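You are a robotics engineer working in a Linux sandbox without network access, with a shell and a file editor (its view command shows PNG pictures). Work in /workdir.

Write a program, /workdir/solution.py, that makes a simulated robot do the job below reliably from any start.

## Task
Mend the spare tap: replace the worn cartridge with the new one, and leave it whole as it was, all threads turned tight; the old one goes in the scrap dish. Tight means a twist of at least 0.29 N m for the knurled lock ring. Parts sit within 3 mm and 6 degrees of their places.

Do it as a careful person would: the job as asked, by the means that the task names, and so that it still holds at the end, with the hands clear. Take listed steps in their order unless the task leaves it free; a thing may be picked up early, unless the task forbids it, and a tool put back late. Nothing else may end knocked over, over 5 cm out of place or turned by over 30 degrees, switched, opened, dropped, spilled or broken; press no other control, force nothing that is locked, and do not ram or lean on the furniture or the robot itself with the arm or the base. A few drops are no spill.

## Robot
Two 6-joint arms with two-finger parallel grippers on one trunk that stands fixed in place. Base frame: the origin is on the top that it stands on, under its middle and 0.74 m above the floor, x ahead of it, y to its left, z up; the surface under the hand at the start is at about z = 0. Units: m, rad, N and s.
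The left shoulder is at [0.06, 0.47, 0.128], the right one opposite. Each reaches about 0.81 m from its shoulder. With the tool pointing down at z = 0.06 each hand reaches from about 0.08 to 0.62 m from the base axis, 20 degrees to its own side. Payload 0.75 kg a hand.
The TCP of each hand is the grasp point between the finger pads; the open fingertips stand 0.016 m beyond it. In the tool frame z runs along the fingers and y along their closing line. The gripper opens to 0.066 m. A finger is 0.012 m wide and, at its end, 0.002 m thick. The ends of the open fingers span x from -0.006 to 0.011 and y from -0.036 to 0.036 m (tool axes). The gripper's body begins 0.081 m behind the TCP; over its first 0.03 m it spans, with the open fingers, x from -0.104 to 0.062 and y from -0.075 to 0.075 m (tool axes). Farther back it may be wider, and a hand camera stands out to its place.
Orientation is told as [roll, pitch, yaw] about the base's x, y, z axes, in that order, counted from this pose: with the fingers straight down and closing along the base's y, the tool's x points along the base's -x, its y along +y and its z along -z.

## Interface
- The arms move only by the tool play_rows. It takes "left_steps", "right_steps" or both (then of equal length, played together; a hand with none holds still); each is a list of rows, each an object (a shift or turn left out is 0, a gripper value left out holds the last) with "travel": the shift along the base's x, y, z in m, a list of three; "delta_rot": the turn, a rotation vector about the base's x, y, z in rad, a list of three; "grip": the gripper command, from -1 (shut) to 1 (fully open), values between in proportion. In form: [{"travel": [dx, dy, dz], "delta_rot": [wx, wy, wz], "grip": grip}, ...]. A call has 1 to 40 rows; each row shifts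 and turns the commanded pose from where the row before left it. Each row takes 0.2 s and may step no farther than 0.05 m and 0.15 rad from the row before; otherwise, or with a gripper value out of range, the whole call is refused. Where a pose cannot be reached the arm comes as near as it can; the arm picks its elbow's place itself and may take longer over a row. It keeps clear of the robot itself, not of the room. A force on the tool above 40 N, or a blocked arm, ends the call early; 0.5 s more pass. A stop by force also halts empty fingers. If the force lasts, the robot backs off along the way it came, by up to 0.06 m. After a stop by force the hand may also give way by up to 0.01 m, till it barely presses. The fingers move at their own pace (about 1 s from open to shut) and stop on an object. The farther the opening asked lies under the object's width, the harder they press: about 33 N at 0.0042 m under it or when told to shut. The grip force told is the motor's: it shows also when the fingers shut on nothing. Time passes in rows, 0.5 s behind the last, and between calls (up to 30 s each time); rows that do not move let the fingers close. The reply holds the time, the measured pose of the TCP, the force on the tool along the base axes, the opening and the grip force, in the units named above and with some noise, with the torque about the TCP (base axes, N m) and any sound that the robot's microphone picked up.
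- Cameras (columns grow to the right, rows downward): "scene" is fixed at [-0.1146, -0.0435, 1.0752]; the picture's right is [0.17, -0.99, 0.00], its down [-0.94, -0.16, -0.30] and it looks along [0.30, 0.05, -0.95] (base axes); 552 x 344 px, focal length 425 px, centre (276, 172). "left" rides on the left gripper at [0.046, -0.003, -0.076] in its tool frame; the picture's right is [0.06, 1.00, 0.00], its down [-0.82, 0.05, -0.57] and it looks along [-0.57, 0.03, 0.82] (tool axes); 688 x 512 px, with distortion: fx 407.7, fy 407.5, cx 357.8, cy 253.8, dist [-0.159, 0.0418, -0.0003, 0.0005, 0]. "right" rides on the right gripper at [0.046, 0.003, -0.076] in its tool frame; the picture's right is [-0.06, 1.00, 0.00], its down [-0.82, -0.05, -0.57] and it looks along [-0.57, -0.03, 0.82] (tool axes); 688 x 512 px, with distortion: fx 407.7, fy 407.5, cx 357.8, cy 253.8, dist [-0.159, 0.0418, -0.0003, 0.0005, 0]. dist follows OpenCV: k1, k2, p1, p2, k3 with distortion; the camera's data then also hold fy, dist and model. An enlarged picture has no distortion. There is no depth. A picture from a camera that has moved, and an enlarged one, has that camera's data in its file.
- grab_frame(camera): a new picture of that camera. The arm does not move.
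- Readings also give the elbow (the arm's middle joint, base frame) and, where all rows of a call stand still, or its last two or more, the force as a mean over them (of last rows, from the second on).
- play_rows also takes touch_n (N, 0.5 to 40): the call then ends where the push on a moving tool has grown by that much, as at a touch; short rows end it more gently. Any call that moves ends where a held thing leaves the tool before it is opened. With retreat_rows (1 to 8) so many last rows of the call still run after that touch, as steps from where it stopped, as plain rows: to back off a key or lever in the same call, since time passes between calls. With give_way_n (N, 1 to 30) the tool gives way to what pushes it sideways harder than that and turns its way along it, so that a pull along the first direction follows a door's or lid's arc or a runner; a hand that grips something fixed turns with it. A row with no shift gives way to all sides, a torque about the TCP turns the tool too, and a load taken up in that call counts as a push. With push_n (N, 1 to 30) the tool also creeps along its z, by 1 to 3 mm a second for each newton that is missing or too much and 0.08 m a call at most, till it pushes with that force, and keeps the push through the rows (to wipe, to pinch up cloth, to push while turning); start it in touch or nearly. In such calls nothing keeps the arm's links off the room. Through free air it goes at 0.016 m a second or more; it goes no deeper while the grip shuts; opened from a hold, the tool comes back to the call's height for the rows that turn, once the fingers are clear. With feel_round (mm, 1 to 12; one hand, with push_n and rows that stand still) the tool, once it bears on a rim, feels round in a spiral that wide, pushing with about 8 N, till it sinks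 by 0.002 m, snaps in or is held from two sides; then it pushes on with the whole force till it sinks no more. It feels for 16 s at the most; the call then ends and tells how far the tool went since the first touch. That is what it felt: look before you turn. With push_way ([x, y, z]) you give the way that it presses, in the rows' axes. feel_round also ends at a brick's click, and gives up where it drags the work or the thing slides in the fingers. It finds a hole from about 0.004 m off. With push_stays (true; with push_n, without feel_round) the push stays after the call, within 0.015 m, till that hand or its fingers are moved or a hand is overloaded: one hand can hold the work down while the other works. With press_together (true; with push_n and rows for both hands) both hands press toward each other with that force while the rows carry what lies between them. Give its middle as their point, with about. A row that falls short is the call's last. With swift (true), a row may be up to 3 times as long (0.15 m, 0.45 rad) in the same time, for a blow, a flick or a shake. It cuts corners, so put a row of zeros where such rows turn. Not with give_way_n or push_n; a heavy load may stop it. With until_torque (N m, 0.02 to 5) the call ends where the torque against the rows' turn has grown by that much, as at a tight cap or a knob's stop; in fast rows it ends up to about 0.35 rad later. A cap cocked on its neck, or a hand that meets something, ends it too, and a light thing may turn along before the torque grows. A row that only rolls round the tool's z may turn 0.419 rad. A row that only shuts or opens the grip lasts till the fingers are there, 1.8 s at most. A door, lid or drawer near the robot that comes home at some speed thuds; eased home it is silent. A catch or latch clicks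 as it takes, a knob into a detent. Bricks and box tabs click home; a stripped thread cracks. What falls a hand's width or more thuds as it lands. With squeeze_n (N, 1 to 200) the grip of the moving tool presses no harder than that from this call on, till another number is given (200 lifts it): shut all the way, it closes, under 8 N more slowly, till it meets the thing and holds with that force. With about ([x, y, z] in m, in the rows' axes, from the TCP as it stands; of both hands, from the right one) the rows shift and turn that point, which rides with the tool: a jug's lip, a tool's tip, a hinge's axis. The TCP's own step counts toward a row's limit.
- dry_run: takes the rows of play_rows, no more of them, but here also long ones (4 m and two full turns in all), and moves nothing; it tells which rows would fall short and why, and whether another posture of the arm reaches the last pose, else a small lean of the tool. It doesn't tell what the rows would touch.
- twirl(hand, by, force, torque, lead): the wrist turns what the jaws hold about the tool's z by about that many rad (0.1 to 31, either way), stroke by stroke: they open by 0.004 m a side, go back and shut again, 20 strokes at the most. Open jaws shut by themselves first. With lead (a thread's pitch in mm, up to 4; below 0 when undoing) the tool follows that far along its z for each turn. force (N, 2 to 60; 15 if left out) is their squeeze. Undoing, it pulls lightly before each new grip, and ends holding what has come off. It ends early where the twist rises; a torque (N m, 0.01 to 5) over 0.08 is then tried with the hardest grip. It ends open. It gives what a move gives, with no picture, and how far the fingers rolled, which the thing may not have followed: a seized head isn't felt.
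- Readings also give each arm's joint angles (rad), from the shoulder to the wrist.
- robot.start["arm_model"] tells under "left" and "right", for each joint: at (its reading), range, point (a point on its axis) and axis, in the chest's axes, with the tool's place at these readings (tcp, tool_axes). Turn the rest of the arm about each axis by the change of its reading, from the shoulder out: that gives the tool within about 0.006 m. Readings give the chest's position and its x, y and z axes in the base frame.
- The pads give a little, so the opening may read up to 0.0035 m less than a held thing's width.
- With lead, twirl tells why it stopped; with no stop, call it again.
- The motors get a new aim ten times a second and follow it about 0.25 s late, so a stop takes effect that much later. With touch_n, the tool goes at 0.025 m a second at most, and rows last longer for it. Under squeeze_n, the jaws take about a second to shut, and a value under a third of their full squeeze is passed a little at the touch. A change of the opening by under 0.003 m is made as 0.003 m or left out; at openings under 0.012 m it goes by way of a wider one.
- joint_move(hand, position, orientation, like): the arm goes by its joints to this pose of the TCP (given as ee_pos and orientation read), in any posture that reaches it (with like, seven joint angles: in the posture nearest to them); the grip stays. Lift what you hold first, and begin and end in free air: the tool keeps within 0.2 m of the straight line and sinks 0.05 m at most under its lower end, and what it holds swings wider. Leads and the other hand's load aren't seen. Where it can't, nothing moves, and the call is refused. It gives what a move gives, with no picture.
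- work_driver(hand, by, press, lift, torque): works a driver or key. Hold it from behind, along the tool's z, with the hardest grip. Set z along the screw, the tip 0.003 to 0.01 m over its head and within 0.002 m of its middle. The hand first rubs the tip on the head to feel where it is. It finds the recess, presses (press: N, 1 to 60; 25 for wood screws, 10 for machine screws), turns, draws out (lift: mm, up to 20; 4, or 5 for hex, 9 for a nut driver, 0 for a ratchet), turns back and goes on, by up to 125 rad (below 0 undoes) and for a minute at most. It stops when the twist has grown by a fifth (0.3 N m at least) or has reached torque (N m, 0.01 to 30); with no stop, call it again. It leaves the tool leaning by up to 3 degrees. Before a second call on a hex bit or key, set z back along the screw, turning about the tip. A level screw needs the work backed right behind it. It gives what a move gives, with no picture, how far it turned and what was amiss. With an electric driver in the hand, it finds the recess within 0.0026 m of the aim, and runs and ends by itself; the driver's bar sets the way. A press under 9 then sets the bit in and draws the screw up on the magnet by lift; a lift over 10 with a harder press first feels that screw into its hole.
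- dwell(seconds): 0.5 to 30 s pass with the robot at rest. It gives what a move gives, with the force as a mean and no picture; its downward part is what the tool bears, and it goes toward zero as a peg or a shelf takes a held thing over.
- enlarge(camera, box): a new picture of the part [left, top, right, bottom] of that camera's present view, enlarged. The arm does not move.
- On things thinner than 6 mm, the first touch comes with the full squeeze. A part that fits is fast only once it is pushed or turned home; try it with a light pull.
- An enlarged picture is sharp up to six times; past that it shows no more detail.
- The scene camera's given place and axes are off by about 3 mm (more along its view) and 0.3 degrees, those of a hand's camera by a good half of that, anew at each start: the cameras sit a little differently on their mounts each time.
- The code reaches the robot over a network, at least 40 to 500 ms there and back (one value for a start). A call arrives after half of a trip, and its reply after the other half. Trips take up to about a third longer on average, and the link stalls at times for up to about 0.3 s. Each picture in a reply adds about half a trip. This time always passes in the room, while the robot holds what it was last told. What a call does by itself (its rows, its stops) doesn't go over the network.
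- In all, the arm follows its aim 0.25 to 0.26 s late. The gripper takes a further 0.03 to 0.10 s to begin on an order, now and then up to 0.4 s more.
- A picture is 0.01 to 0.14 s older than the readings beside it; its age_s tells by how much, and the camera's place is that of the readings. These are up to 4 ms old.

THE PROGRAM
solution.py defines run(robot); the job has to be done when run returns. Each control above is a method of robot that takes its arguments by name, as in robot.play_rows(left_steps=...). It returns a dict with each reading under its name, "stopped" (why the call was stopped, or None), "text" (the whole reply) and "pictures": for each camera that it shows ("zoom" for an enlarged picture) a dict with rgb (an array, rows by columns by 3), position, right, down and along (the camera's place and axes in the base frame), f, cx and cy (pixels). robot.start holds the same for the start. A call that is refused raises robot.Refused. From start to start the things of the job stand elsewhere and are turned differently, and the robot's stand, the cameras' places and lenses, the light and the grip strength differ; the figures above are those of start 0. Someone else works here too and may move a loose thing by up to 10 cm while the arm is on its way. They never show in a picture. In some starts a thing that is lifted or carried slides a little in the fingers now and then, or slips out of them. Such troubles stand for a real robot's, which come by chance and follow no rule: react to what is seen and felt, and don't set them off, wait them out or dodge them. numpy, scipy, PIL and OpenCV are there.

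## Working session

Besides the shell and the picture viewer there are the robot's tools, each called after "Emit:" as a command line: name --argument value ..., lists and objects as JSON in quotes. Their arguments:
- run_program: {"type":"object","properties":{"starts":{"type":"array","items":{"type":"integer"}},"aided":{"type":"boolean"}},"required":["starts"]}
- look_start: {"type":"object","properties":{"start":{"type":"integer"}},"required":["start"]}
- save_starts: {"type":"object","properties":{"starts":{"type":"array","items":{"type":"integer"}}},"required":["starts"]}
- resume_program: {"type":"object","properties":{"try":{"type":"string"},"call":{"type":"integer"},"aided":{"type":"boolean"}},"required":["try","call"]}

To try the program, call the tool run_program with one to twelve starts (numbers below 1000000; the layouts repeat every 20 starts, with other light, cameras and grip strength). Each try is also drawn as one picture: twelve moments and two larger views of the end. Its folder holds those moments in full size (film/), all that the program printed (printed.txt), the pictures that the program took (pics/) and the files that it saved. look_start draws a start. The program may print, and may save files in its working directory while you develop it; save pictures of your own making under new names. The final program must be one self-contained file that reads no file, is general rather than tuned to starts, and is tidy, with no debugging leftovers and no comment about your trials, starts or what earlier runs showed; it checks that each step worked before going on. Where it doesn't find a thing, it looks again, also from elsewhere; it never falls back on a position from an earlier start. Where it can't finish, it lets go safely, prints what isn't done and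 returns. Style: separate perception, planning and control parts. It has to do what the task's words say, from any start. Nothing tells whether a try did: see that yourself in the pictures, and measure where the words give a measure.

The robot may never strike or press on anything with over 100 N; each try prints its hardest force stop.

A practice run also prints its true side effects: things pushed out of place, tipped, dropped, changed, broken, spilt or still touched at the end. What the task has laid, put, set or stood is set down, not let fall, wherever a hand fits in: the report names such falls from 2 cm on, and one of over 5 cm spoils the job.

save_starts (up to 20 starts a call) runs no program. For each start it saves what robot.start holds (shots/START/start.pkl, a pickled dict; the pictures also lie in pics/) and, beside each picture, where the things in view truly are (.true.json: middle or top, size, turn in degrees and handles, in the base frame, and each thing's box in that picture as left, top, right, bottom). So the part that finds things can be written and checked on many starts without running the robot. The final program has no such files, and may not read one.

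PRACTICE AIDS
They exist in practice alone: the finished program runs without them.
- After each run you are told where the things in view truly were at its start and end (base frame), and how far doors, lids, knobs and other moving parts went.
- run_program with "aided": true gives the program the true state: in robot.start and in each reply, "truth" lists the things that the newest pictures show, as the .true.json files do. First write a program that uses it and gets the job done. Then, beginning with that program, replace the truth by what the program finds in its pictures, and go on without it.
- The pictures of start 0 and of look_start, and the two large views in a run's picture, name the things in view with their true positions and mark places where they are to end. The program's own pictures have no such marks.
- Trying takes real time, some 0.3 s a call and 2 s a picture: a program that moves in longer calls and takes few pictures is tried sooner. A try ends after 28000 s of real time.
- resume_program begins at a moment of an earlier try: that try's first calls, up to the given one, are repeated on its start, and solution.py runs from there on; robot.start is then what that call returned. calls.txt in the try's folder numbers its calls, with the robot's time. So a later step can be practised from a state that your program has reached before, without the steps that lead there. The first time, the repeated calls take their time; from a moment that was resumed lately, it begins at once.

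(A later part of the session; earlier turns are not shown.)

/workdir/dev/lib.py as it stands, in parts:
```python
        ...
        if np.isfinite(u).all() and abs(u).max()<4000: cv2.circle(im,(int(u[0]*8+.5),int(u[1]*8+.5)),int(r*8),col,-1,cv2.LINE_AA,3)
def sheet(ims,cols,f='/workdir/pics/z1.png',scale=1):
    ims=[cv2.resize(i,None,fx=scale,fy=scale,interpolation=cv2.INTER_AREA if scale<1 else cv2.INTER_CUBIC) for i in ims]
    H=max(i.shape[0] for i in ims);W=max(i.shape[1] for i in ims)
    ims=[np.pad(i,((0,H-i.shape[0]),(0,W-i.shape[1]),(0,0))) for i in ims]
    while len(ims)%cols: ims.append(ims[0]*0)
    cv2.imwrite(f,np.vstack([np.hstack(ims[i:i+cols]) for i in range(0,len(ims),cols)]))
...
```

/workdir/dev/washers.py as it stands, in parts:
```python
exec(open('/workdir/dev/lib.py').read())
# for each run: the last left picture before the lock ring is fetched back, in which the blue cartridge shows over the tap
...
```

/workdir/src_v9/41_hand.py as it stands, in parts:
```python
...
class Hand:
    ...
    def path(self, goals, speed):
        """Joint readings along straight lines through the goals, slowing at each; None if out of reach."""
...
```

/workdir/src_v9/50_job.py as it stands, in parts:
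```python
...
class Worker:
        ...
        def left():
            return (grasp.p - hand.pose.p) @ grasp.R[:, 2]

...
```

View /workdir/pics/z056.png

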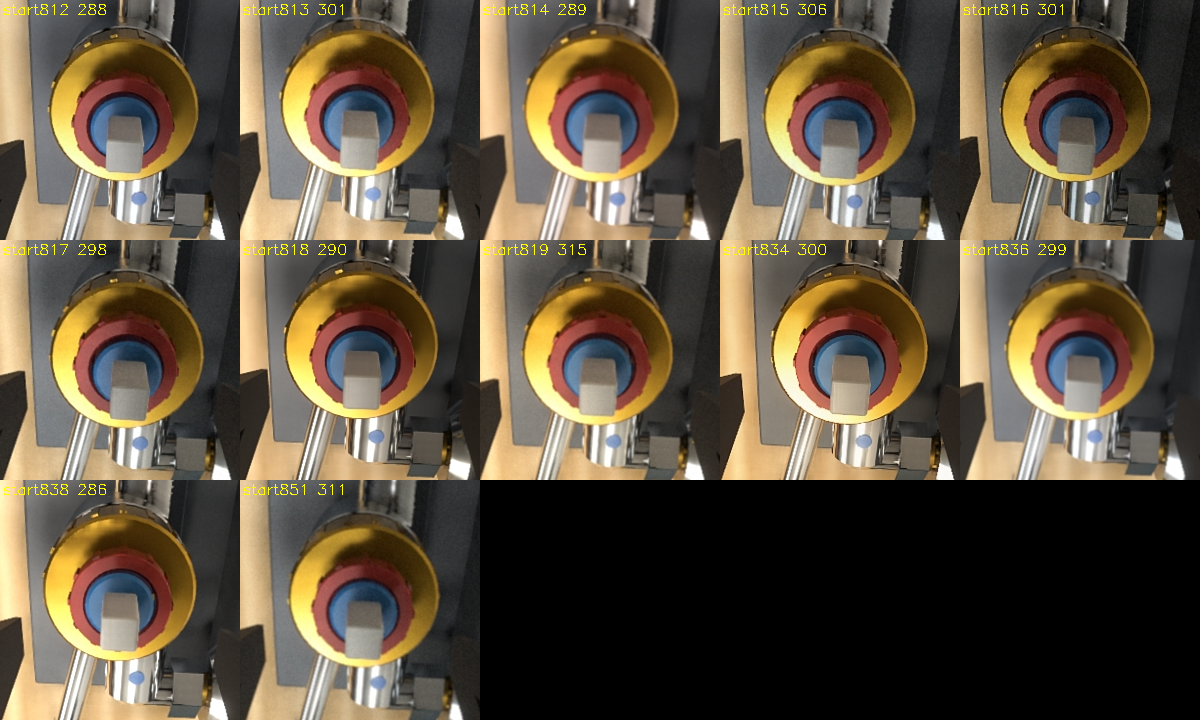

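View /workdir/pics/zw.png

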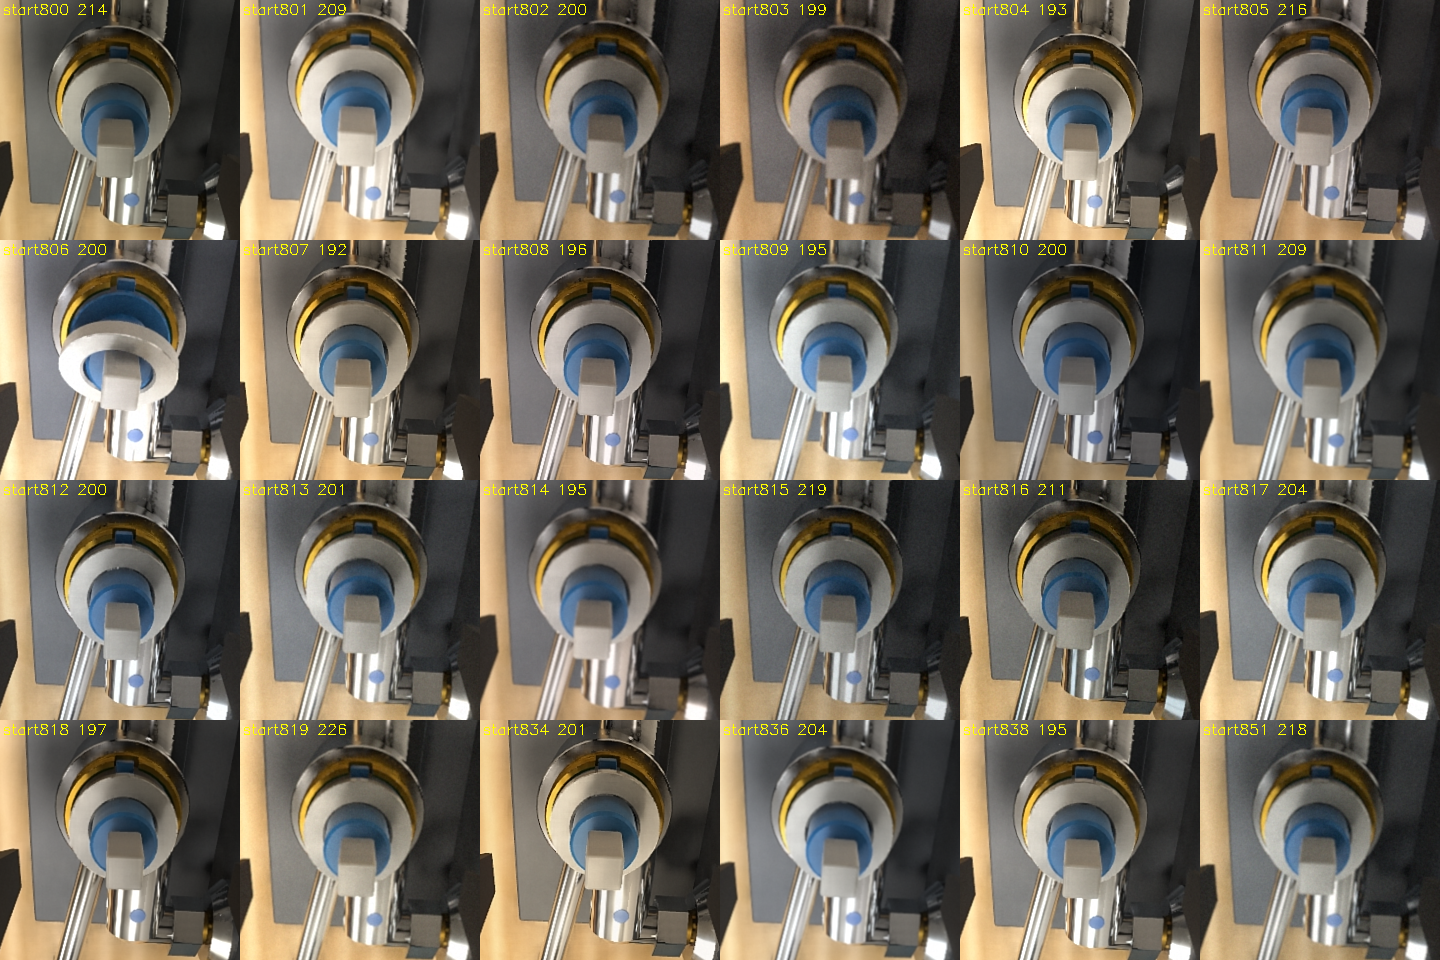

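View /workdir/pics/z815.png

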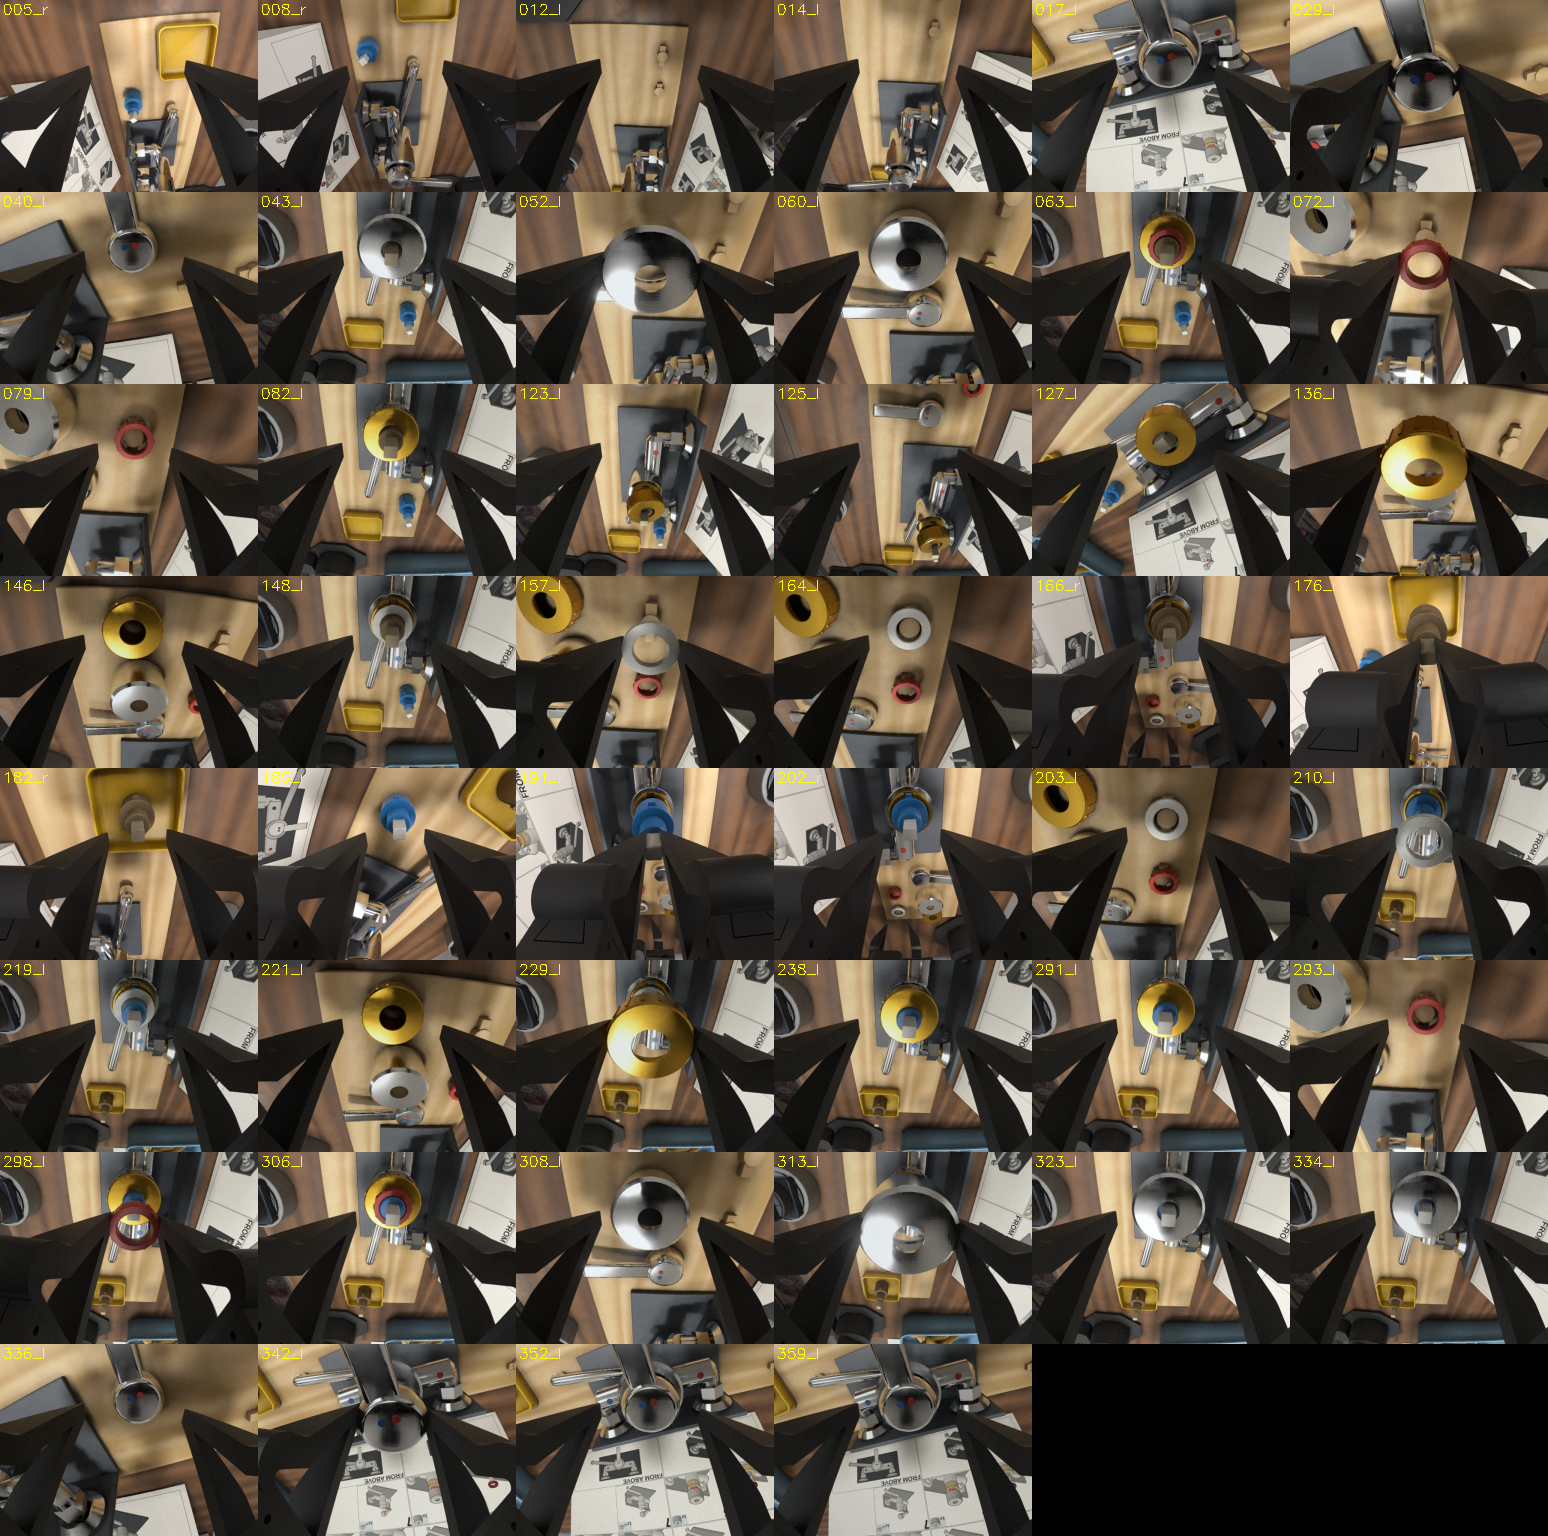

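View /workdir/pics/z851.png

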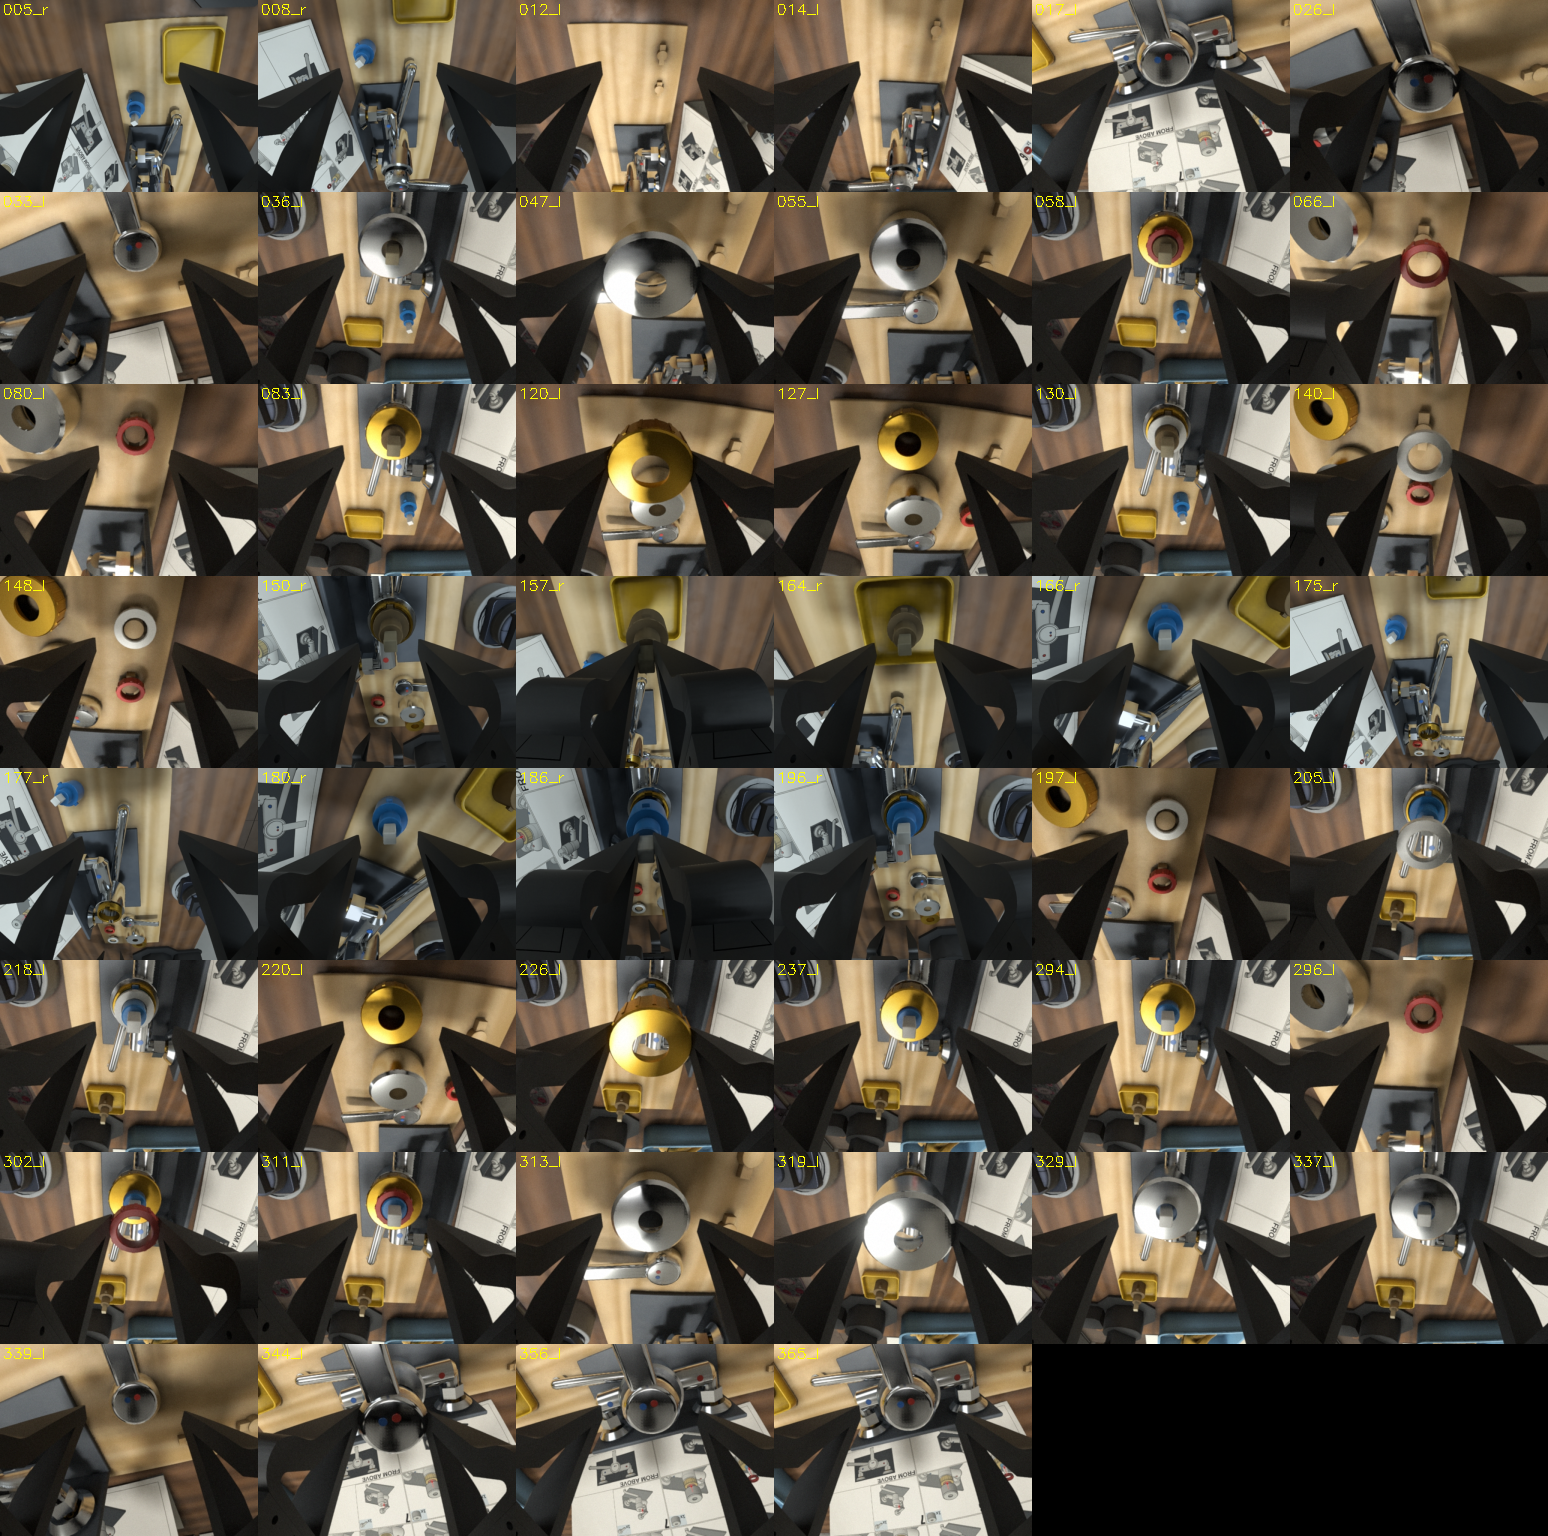

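```bash
cd /workdir && export OMP_NUM_THREADS=1 && ls runs/055_start806/pics/*.png | xargs -n1 basename | tr '\n' ' '; cat > /tmp/s806.py <<'EOF'
exec(open('/workdir/dev/lib.py').read())
ims=[]
for f in sorted(glob.glob('/workdir/runs/055_start806/pics/*left.png')):
    n=int(os.path.basename(f)[:3])
    if 180<=n<=300:
        im=cv2.imread(f)[0:340,190:530].copy(); cv2.putText(im,os.path.basename(f)[:3],(2,16),0,0.6,(0,255,255)); ims.append(im)
sheet(ims,4,f='/workdir/pics/z1.png')
EOF
python3 /tmp/s806.py
```

```text
000_left.png 000_right.png 000_scene.png 005_right.png 008_right.png 012_left.png 014_left.png 017_left.png 027_left.png 035_left.png 038_left.png 046_left.png 054_left.png 057_left.png 066_left.png 073_left.png 076_left.png 110_left.png 118_left.png 120_left.png 127_left.png 134_left.png 137_right.png 145_right.png 151_right.png 154_right.png 160_right.png 173_right.png 174_left.png 181_left.png 200_left.png 202_left.png 209_left.png 217_left.png 268_left.png 271_left.png 277_left.png 285_left.png 287_left.png 292_left.png 301_left.png 308_left.png 310_left.png 317_left.png 324_left.png 331_left.png 
```

View /workdir/pics/z1.png

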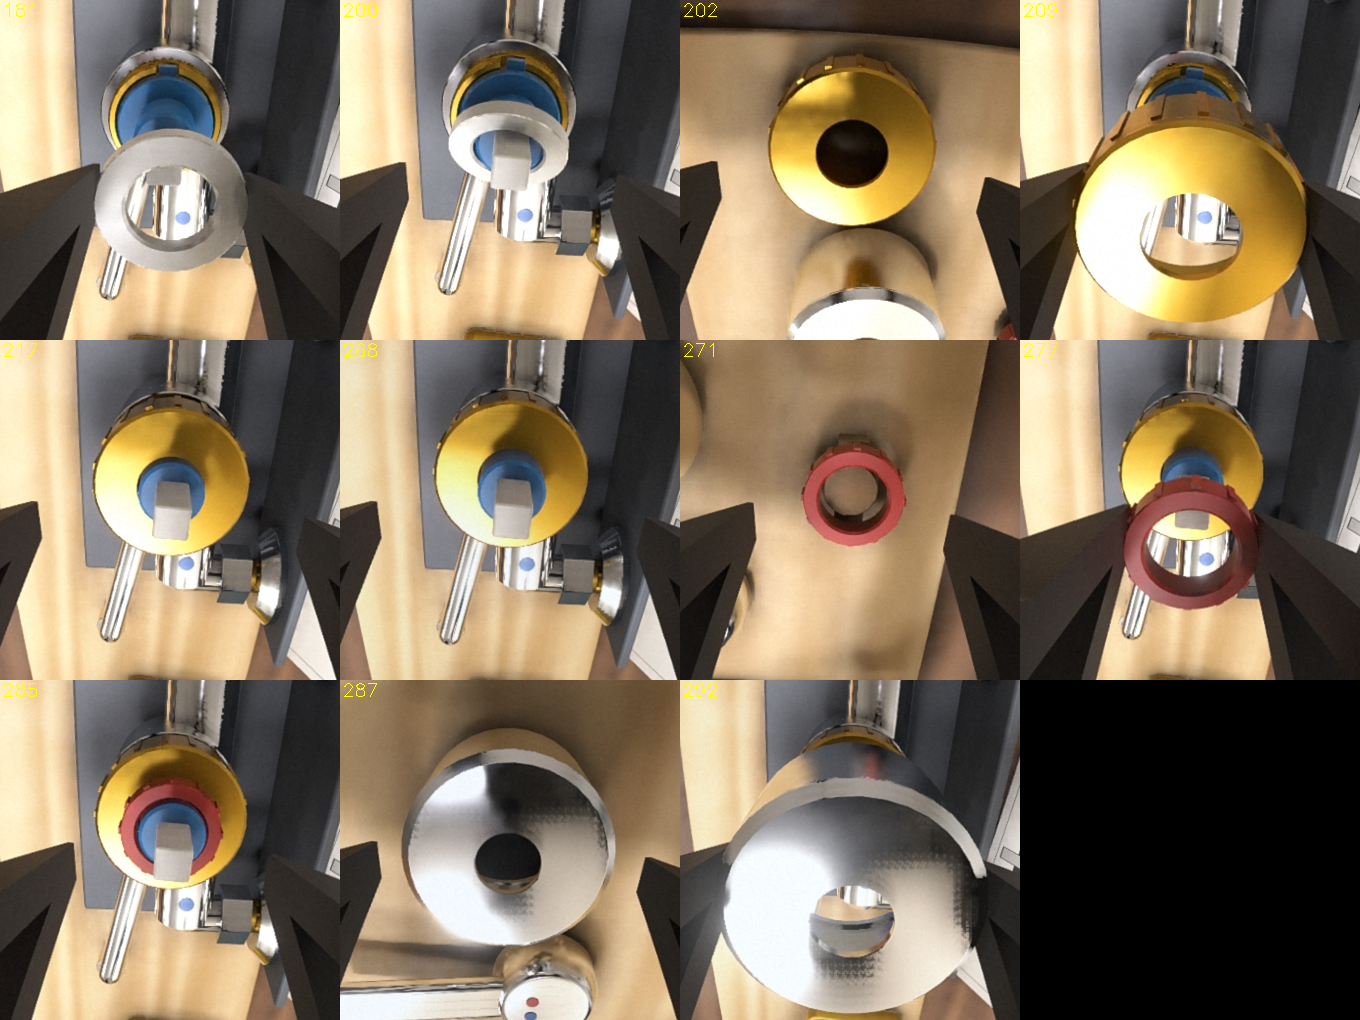

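```bash
cd /workdir && cat src/22_shape.py; cat dev/lib.py
```

```text
# =============================================================================
# Perception: the parts
# =============================================================================

class Solid:
    """A cylinder or a cut-off cone between two points, with one radius or two; all are given in mm."""

    def __init__(self, start, end, *radii):
        self.ends, self.radii = mm(start, end), mm(radii[0], radii[-1])
        self.length = np.linalg.norm(self.ends[1] - self.ends[0])
        self.axis = unit(self.ends[1] - self.ends[0])

    def split(self, vectors):
        """The vectors' lengths along the axis, and their parts across it."""
        along = vectors @ self.axis
        return along, vectors - np.multiply.outer(along, self.axis)

    def hides(self, points, eye, margin):
        (height, out), (rise, way) = self.split(points - self.ends[0]), self.split(eye - points + 1e-9)
        enter, leave = np.sort((np.array([[-margin], [self.length + margin]]) - height) / rise, axis=0).clip(0, 1)
        closest = np.clip(-(out * way).sum(1) / (way * way).sum(1), enter, leave)
        return (leave > enter) & (np.linalg.norm(out + closest[:, None] * way, axis=1) < self.radii.min() + margin)

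    def flanks(self, eye):
        """The two lines along which its side turns away from eye."""
        height, out = self.split(eye - self.ends[0])
        cosine = (self.radii[0] + (self.radii[1] - self.radii[0]) * height / self.length) / np.linalg.norm(out)
        normals = [turn(side * np.arccos(cosine) * self.axis) @ unit(out) for side in (1, -1) if abs(cosine) < 1]
        return [Edges.line(*self.ends + np.outer(self.radii, n), n, int(self.length * 400) + 1) for n in normals]

    def points(self, step):
        """Points that fill it, about step apart."""
        def shares(length):
            return np.linspace(0, 1, int(length / step) + 2)

        spoke = unit(np.cross(self.axis, (1.0, 0.01, 0.0)))
        spokes = [turn(2 * np.pi * share * self.axis) @ spoke for share in shares(2 * np.pi * self.radii.max())]
        disc = np.multiply.outer(shares(self.radii.max()), spokes).reshape(-1, 3)
        return np.vstack([self.ends[0] + share * self.length * self.axis + np.interp(share, (0, 1), self.radii) * disc
                          for share in shares(self.length)])


class Shape:
    """A thing's look in its own frame: z is its axis, the origin lies at its foot.

    Its solids hide what lies behind them. rims are circles (radius, height) and lines
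    pairs of points that show as edges; low_rims show only from the side or from below,
    mouth is the radius to which it is hollow from below, and bulk is more points to keep
    clear of. dots are coloured spots, paint is a colour with points that have it, and lugs
    are more such points that tell the part from itself turned crosswise. period is the turn
    after which it looks the same, 0 for a round part. rests are the ways in which it lies
    still: its direction that then points down, and the lean from which it settles so.
    """

    def __init__(self, solids=(), rims=(), lines=(), low_rims=(), mouth=0.0, bulk=(), dots=None, paint=None,
                 lugs=None, period=0.0, rests=(((0, 0, -1), 0),)):
        self.solids, self.mouth, self.period = solids, mouth, period
        self.dots, self.paint, self.lugs = dots or {}, paint, lugs
        self.downs, self.leeways = unit(np.array([down for down, _ in rests])), np.radians([lean for _, lean in rests])
        rims, self.low_rims = ([Edges.circle(radius, height, int(radius * 2400) + 12) for radius, height in circles]
                               for circles in (rims, low_rims))
        lines = [Edges.line(a, b, np.cross(b - a, (0.1, 0.2, 1)), int(np.linalg.norm(b - a) * 400) + 2)
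                 for a, b in lines]
        self.edges = Edges.join(rims + lines) if rims or lines else None
        self.points = np.vstack([*(solid.points(3 * MM) for solid in solids), *(line.points for line in lines), *bulk])
        self.corners = self.points[ConvexHull(self.points, qhull_options="Qt").vertices]
        self.middle = (self.points.min(0) + self.points.max(0)) * UP / 2

    def hides(self, points, pose, eye, margin=-0.3 * MM):
        """Which points lie in or behind the solids, grown by margin, when the shape is at pose."""
        back, blocked = pose.inverse(), np.zeros(len(points), bool)
        for solid in self.solids:
            blocked |= solid.hides(back.apply(points), back.apply(eye), margin)
        return blocked

    def inside_shown(self, points, eye):
        """Which points of its own frame show through its mouth."""
        crossings = eye + (points - eye) * (eye[2] / (eye[2] - points[:, 2:] + 1e-9))
        return (eye[2] < 0) & (np.maximum(level_distance(points, 0), level_distance(crossings, 0)) < self.mouth)

    def edges_from(self, pose, eye):
        """The edges that face eye when the shape is at pose."""
        eye = pose.inverse().apply(eye)
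        if unit(eye)[2] > 0.55:
            return self.edges[~self.hides(self.edges.points, ORIGIN, eye)]
        flanks = Edges.join([self.edges[:0]] + [flank for solid in self.solids for flank in solid.flanks(eye)])
        edges = Edges.join([flanks[~self.hides(2 * flanks.points - eye, ORIGIN, eye)], *self.low_rims, self.edges])
        edges = edges[~self.hides(edges.points, ORIGIN, eye) | self.inside_shown(edges.points, eye)]
        sights = unit(edges.points - eye) * np.linalg.norm(eye - self.middle)
        return edges[~np.tril(cdist(sights, sights) < 1.3 * MM, -1).any(1)]

    def dots_from(self, picture, pose, others):
        """The dots, if they show."""
        top = pose.apply([2 * self.middle])
        if self.dots and unit(picture.pose.p - top) @ pose.R[:, 2] > 0.25 and picture.shows(picture.project(top)):
            return {} if covered(top, picture.pose.p, others) else self.dots
        return {}

    def seen(self, picture, pose, others):
        """The edges that show when the part is at pose among other (shape, pose) pairs."""
        edges = self.edges_from(pose, picture.pose.p)
        points = pose.apply(edges.points)
        return edges[picture.shows(picture.project(points)) & ~covered(points, picture.pose.p, others)]

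    def has_colour(self, picture, places, axes):
        """The share of the paint's points that have its colour, for each of many places."""
        if self.paint is None:
            return np.ones(len(places))
        colour, points = self.paint
        pixels = picture.project(points @ axes.T + places[:, None])
        shown = picture.shows(pixels)
        return ((sample(picture.colour(colour), pixels) > 1) & shown).sum(1) / np.maximum(shown.sum(1), 1)

    def lugs_shown(self, picture, pose):
        """How many more of the lugs' points in sight have the paint's colour than not."""
        points = pose.apply(self.lugs)
        pixels = picture.project(points)
        in_sight = picture.shows(pixels) & ~self.hides(points, pose, picture.pose.p, 0.0)
        return np.sign(sample(picture.colour(self.paint[0]), pixels) - 1) @ in_sight

    def nearest_rest(self, downs):
        """For each of its directions that might point down, the nearest rest and the angle to that."""
        if self.period < 2 * np.pi:
            downs = np.stack([np.hypot(downs[:, 0], downs[:, 1]), 0 * downs[:, 1], downs[:, 2]], 1)
        angles = np.arccos(np.clip(downs @ self.downs.T, -1, 1))
        return angles.argmin(1), angles.min(1)

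    def on_ground(self, axes):
        """Its pose with these axes when it touches the level 0 with its middle over the origin."""
        return Pose(np.r_[-(axes @ self.middle)[:2], -(self.corners @ axes[2]).min()], axes)


def covered(points, eye, things, margin=-0.3 * MM):
    """Which points lie in or behind any of the things (shape, pose)."""
    blocked = np.zeros(len(points), bool)
    for shape, pose in things:
        blocked |= shape.hides(points, pose, eye, margin)
    return blocked


@dataclass
class Sighting:
    """Where a part was seen, how much of what should show of it was found, and how many full views that makes."""
    pose: Pose = None
    share: float = 0.0
    views: float = 0.0

    def merit(self, views):
        return self.share * min(self.views / views, 1.0)


DOT_WORTH = 6     # as evidence of a part, each coordinate of a dot counts for so many points of its edges
DOT_WEIGHT = 60   # and for so many in finding its pose, since edges on chrome may be mere reflections


def match_shape(picture, shape, pose, others, reach):
    """A shape's points that are found in a picture, their pixels and normals, which of them are dots,
    and the worth of all that should have been found."""
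    edges = shape.seen(picture, pose, others)
    found, pixels, normals = edges.placed(pose).match(picture, picture.rgb, reach, 10)
    points, expected = edges.points[found], len(edges)
    for colour, spot in shape.dots_from(picture, pose, others).items():
        expected += 2 * DOT_WORTH
        if (dot := picture.dot_near(colour, pose.apply(spot), 2 * reach)) is not None:
            points, pixels = np.vstack([points, spot, spot]), np.vstack([pixels, dot, dot])
            normals = np.vstack([normals, np.eye(2)])
    return points, pixels, normals, np.arange(len(points)) >= found.sum(), expected


def refine_shape(pictures, shape, pose, freedoms, others, reaches=(10, 6, 3, 2, 2)):
    """Moves a shape by its freedoms (twists, each one standard deviation long) till it fits the pictures."""
    x = np.zeros(len(freedoms))
    for reach in reaches:
        matches = [match_shape(picture, shape, pose.moved(x @ freedoms), others, reach) for picture in pictures]
        dots, expected = np.concatenate([match[-2] for match in matches]), sum(match[-1] for match in matches)
        if expected < 15:
            return Sighting(pose)

        def residual(step):
            place = pose.moved(step @ freedoms)
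            return np.concatenate([((picture.project(place.apply(points)) - pixels) * normals).sum(1)
                                   for picture, (points, pixels, normals, *_) in zip(pictures, matches)])

        x, _ = robust_fit(residual, x, np.eye(len(x)), reach / 3, np.where(dots, DOT_WEIGHT, 1))
    place = pose.moved(x @ freedoms)
    coloured = max(shape.has_colour(picture, place.p[None], place.R)[0] for picture in pictures) > 0.3
    views = sum(match[-1] / len(shape.edges_from(place, picture.pose.p)) for picture, match in zip(pictures, matches))
    return Sighting(place, coloured * np.where(dots, DOT_WORTH, 1) @ (abs(residual(x)) < 1.0) / expected, views)


def score_places(picture, shape, places, axes, blur):
    """How well the shape's edges follow those of the picture, for each of many nearby places."""
    middle = Pose(places.mean(0), axes)
    edges = shape.edges_from(middle, picture.pose.p)[::2]
    pixels = picture.project(edges.points @ axes.T + places[:, None])
    edges = edges.placed(middle)
    x, y = picture.normals(edges.points, edges.tangents, edges.outward)[1].T
    grain, shown = sample(picture.grain(blur), pixels), picture.shows(pixels)
    scores = ((grain[..., 0] * (x * x - y * y) + grain[..., 1] * 2 * x * y) * shown).sum(1)
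    scores /= np.maximum(shown.sum(1), 0.75 * len(edges))
    for colour, spot in shape.dots_from(picture, middle, []).items():
        misses = np.linalg.norm(picture.project(axes @ spot + places)[:, None] - picture.dots(colour), axis=2)
        scores += 0.3 * np.exp(-0.5 * (misses.min(1, initial=1e3) / (3 * blur)) ** 2)
    return scores


def likely_poses(picture, shape, guesses, step):
    """The few poses that suit a picture best, from guesses: pairs of axes and of places about step apart."""
    ranked, each = [], np.clip(20 // max(len(guesses), 1), 1, 4)
    for axes, places in guesses:
        places = places[picture.shows(picture.project(places), -60, masked=False)]
        places = places[shape.has_colour(picture, places, axes) > 0.25]
        if len(places):
            blur = 0.5 * step * picture.focal[0] / np.linalg.norm(places.mean(0) - picture.pose.p)
            scores = score_places(picture, shape, places, axes, int(np.clip(round(blur), 1, 8)))
            ranked += [(scores[i], Pose(places[i], axes)) for i in np.argsort(-scores)[:each]]
    return [pose for _, pose in sorted(ranked, key=lambda entry: -entry[0])[:8]]


def best_fit(pictures, shape, poses, freedoms, others, views=0.5):
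    """The best sighting that any of the poses leads to, where so many full views of the part are asked for."""
    fits = [refine_shape(pictures, shape, pose, freedoms, others) for pose in poses]
    best = max(fits, key=lambda fit: fit.merit(views), default=Sighting())
    if shape.lugs is not None and best.share and best.pose.tilt < 45 * DEG:
        crosswise = best.pose @ upright((0, 0, 0), np.pi / 2)
        if sum(shape.lugs_shown(picture, crosswise) - shape.lugs_shown(picture, best.pose) for picture in pictures) > 0:
            return refine_shape(pictures, shape, crosswise, freedoms, others, (6, 3, 2, 2))
    if shape.mouth and 0 < best.share < 0.75:
        upended = best.pose @ upright(2 * shape.middle) @ swing(np.pi)
        upended = refine_shape(pictures, shape, upended, freedoms, others)
        if upended.merit(views) > best.merit(views) + 0.1:
            return upended
    return best


def lying_poses(picture, shape, downs, tiles, others):
    """Likely poses of a part that lies on the ground within one of the tiles, with one of its downs down."""
    tiles, guesses = [tile * [1, 1, 0] + np.outer(ground_under(tile), UP) for tile in tiles], []
    tiles = [tile[~covered(tile + shape.middle, picture.pose.p, others)] for tile in tiles]
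    for down in downs:
        lying = shape.on_ground(Rotation.align_vectors([-UP], [down])[0].as_matrix())
        if lying.apply(shape.middle)[2] < 40 * MM:
            turns = spins(shape.period if abs(down[2]) == 1 else 2 * np.pi, 12 * DEG)
            guesses += [(spin @ lying.R, tile + spin @ lying.p) for spin in turns for tile in tiles]
    return likely_poses(picture, shape, guesses, 4 * MM)


def tiles_round(place, reach, surroundings):
    """Squares of places that cover the free ground within reach of a place."""
    tiles = [place + middle + lattice(48 * MM, 4 * MM) for middle in lattice(reach, 100 * MM)]
    return [tile[surroundings.heights(tile) == 0] for tile in tiles]


def tumbles(shape):
    """Directions of a part, about 20 degrees apart, that may point down when it leans on something."""
    return [spin @ swing(-tilt).apply(-UP) for tilt in np.arange(10, 180, 20) * DEG
            for spin in spins(shape.period, 20 * DEG / np.sin(tilt) * (2 if shape.period == np.pi else 1))]


def threaded_poses(picture, shape, foot):
    """Likely poses of a part that is caught on an upright pin, anywhere from foot to 45 mm above it."""
    level = foot + shape.middle + lattice(6 * MM, 3 * MM)
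    middles = np.vstack([level + mm(0, 0, rise) for rise in range(0, 46, 4)])
    leans = [turn(lean) for lean in lattice(24 * DEG, 12 * DEG) if np.linalg.norm(lean) < 28 * DEG]
    guesses = [(lean @ spin, middles - lean @ shape.middle) for lean in leans for spin in spins(shape.period, 12 * DEG)]
    return likely_poses(picture, shape, guesses, 3 * MM)


STANDING = np.diag([3 * MM, 3 * MM, 0.3 * MM, 0.3 * DEG, 0.3 * DEG, 5 * DEG])
LOOSE = np.diag([3 * MM, 3 * MM, 2 * MM, 4 * DEG, 4 * DEG, 5 * DEG])
HANGING = np.diag([0.3 * MM, 0.5 * MM, 2 * MM, 0.5 * DEG, 2 * DEG, 2 * DEG])    # in the tool's axes, about the pads
PROPPED = [swing(-tilt * DEG).apply(-UP) for tilt in (20, 58, 74, 158)]    # points down when a part leans on something


def find_near(picture, shape, guess, others):
    """The sighting of a part that lies within a few millimetres of guess."""
    turns = np.arange(-10, 11, 5) * DEG if shape.period else [0.0]
    guesses = [(guess.turned(angle).R, guess.p + lattice(6 * MM, 1.5 * MM)) for angle in turns]
    return best_fit([picture], shape, likely_poses(picture, shape, guesses, 1.5 * MM), STANDING, others)


def find_standing(picture, shape, around, reach, others):
    """The sighting of a part that stands on its foot within reach of a place."""
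    poses = lying_poses(picture, shape, [-UP], tiles_round(around, reach, Surroundings()), others)
    return best_fit([picture], shape, poses, STANDING * [1, 1, 5, 1, 1, 2], others)


def find_fallen(pictures, shape, poses, pins, others, surroundings):
    """The sighting of a part that may lie, lean or hang on a pin; poses keeps the best guesses for the next call."""
    def rank():
        fits = [refine_shape(pictures, shape, pose, LOOSE, others) for pose in poses]
        order = np.argsort([-fit.merit(1.7) for fit in fits])
        order = [i for i in order if surroundings.heights(fits[i].pose.apply(shape.middle)) == 0][:20]
        poses[:] = [poses[i] for i in order]
        return [fits[i] for i in order]

    picture, thorough = pictures[-1], len(pictures) > 2
    tiles = tiles_round(picture.pose.apply(150 * MM * UP), 200 * MM, surroundings)
    for down in (*shape.downs, *(PROPPED if thorough else ())):
        poses += lying_poses(picture, shape, [down], tiles, others)
    for foot in pins:
        poses += threaded_poses(picture, shape, foot)
    fits, spots = rank(), []
    if thorough and fits and fits[0].merit(1.7) < 0.7:
        for middle in (fit.pose.apply(shape.middle) for fit in fits):
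            if len(spots) < 4 and all(level_distance(middle, spot) > 30 * MM for spot in spots):
                spots.append(middle)
                poses += lying_poses(picture, shape, tumbles(shape), [middle + lattice(24 * MM, 4 * MM)], others)
        rank()
    return best_fit(pictures, shape, poses[:3], LOOSE, others, 1.7)


def find_held(picture, shape, tool, hold, others):
    """The sighting of a part that was taken at hold in the tool's frame and may have slid since."""
    pads = tool @ upright(PINCH * UP)
    freedoms = HANGING @ np.kron(np.eye(2), tool.R.T)
    freedoms[:, :3] += np.cross(freedoms[:, 3:], (tool @ hold).p - pads.p)
    best = refine_shape([picture], shape, tool @ hold, freedoms, others, (8, 5, 3, 2, 2))
    if best.share < 0.7:
        slides = mm(*itertools.product((-1, 0, 1), [0], range(-3, 13))) @ tool.R.T
        swung = [pads @ swing(angle * DEG) @ hold.shifted(-PINCH * UP) for angle in range(-45, 46, 3)]
        poses = likely_poses(picture, shape, [(pose.R, pose.p + slides) for pose in swung], 2 * MM)
        slid = best_fit([picture], shape, poses, freedoms, others)
        if slid.share > best.share + 0.1:
            return slid
    return best


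import glob,json,pickle,os,sys,time
for _f in sorted(glob.glob('/workdir/'+os.environ.get('SRC','src')+'/[0-8]*.py')): exec(compile(open(_f).read(),_f,'exec'))
np.set_printoptions(precision=2,suppress=True,linewidth=200)
def loadpic(f):
    d=json.load(open(f[:-3]+'json')); d['rgb']=cv2.imread(f)[...,::-1]; return Picture(d)
def bgr(p): return np.ascontiguousarray(np.clip(p.rgb,0,255).astype(np.uint8)[...,::-1])
def draw(im,uv,col=(0,255,0),r=1):
    for u in np.reshape(uv,(-1,2)):
        if np.isfinite(u).all() and abs(u).max()<4000: cv2.circle(im,(int(u[0]*8+.5),int(u[1]*8+.5)),int(r*8),col,-1,cv2.LINE_AA,3)
def sheet(ims,cols,f='/workdir/pics/z1.png',scale=1):
    ims=[cv2.resize(i,None,fx=scale,fy=scale,interpolation=cv2.INTER_AREA if scale<1 else cv2.INTER_CUBIC) for i in ims]
    H=max(i.shape[0] for i in ims);W=max(i.shape[1] for i in ims)
    ims=[np.pad(i,((0,H-i.shape[0]),(0,W-i.shape[1]),(0,0))) for i in ims]
    while len(ims)%cols: ims.append(ims[0]*0)
    cv2.imwrite(f,np.vstack([np.hstack(ims[i:i+cols]) for i in range(0,len(ims),cols)]))
def loadk(f):
    rgb,p,R,foc,c,d,m,t=pickle.load(open(f,'rb'));pic=Picture.__new__(Picture)
    pic.rgb=rgb.astype(np.float32);pic.size=np.array(rgb.shape[1::-1]);pic.pose=Pose(p,R);pic.focal=foc;pic.centre=c;pic.dist=d;pic.mask=m;pic.truth=t;pic.kept={};return pic
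def rawpic(f):
    d=json.load(open(f[:-3]+'json')); d['rgb']=np.ascontiguousarray(cv2.imread(f)[...,::-1]); return d
class Replay:
    """feeds back the recorded replies"""
    class Refused(Exception): pass
    def __init__(s,run):
        s.dir=d=sorted(glob.glob('/workdir/runs/'+run+'*'))[0]; s.log=pickle.load(open(d+'/log.pkl','rb')); s.i=0
        if os.path.exists(d+'/start.pkl'): s.start=pickle.load(open(d+'/start.pkl','rb'))
        else: s.start=pickle.load(open('/workdir/shots/%d/start.pkl'%(int(d.split('start')[-1])%20),'rb'))
        s.start['pictures']={c:rawpic(d+f'/pics/000_{c}.png') for c in ('scene','left','right')}
        s.files=[f for f in sorted(glob.glob(d+'/pics/*.png')) if not os.path.basename(f).startswith('000')]; s.k=0
    def __getattr__(s,name):
        def g(**kw):
            n,nm,k0,rep=s.log[s.i]; s.i+=1
            if nm!=name: raise SystemExit(f'replay diverged at {n}: {nm} vs {name}')
            rep=dict(rep)
            if name in('grab_frame','enlarge'):
                c,=rep['pictures']; rep['pictures']={c:dict(rep['pictures'][c],rgb=rawpic(s.files[s.k])['rgb'])}; s.k+=1
            return rep
        return g
```

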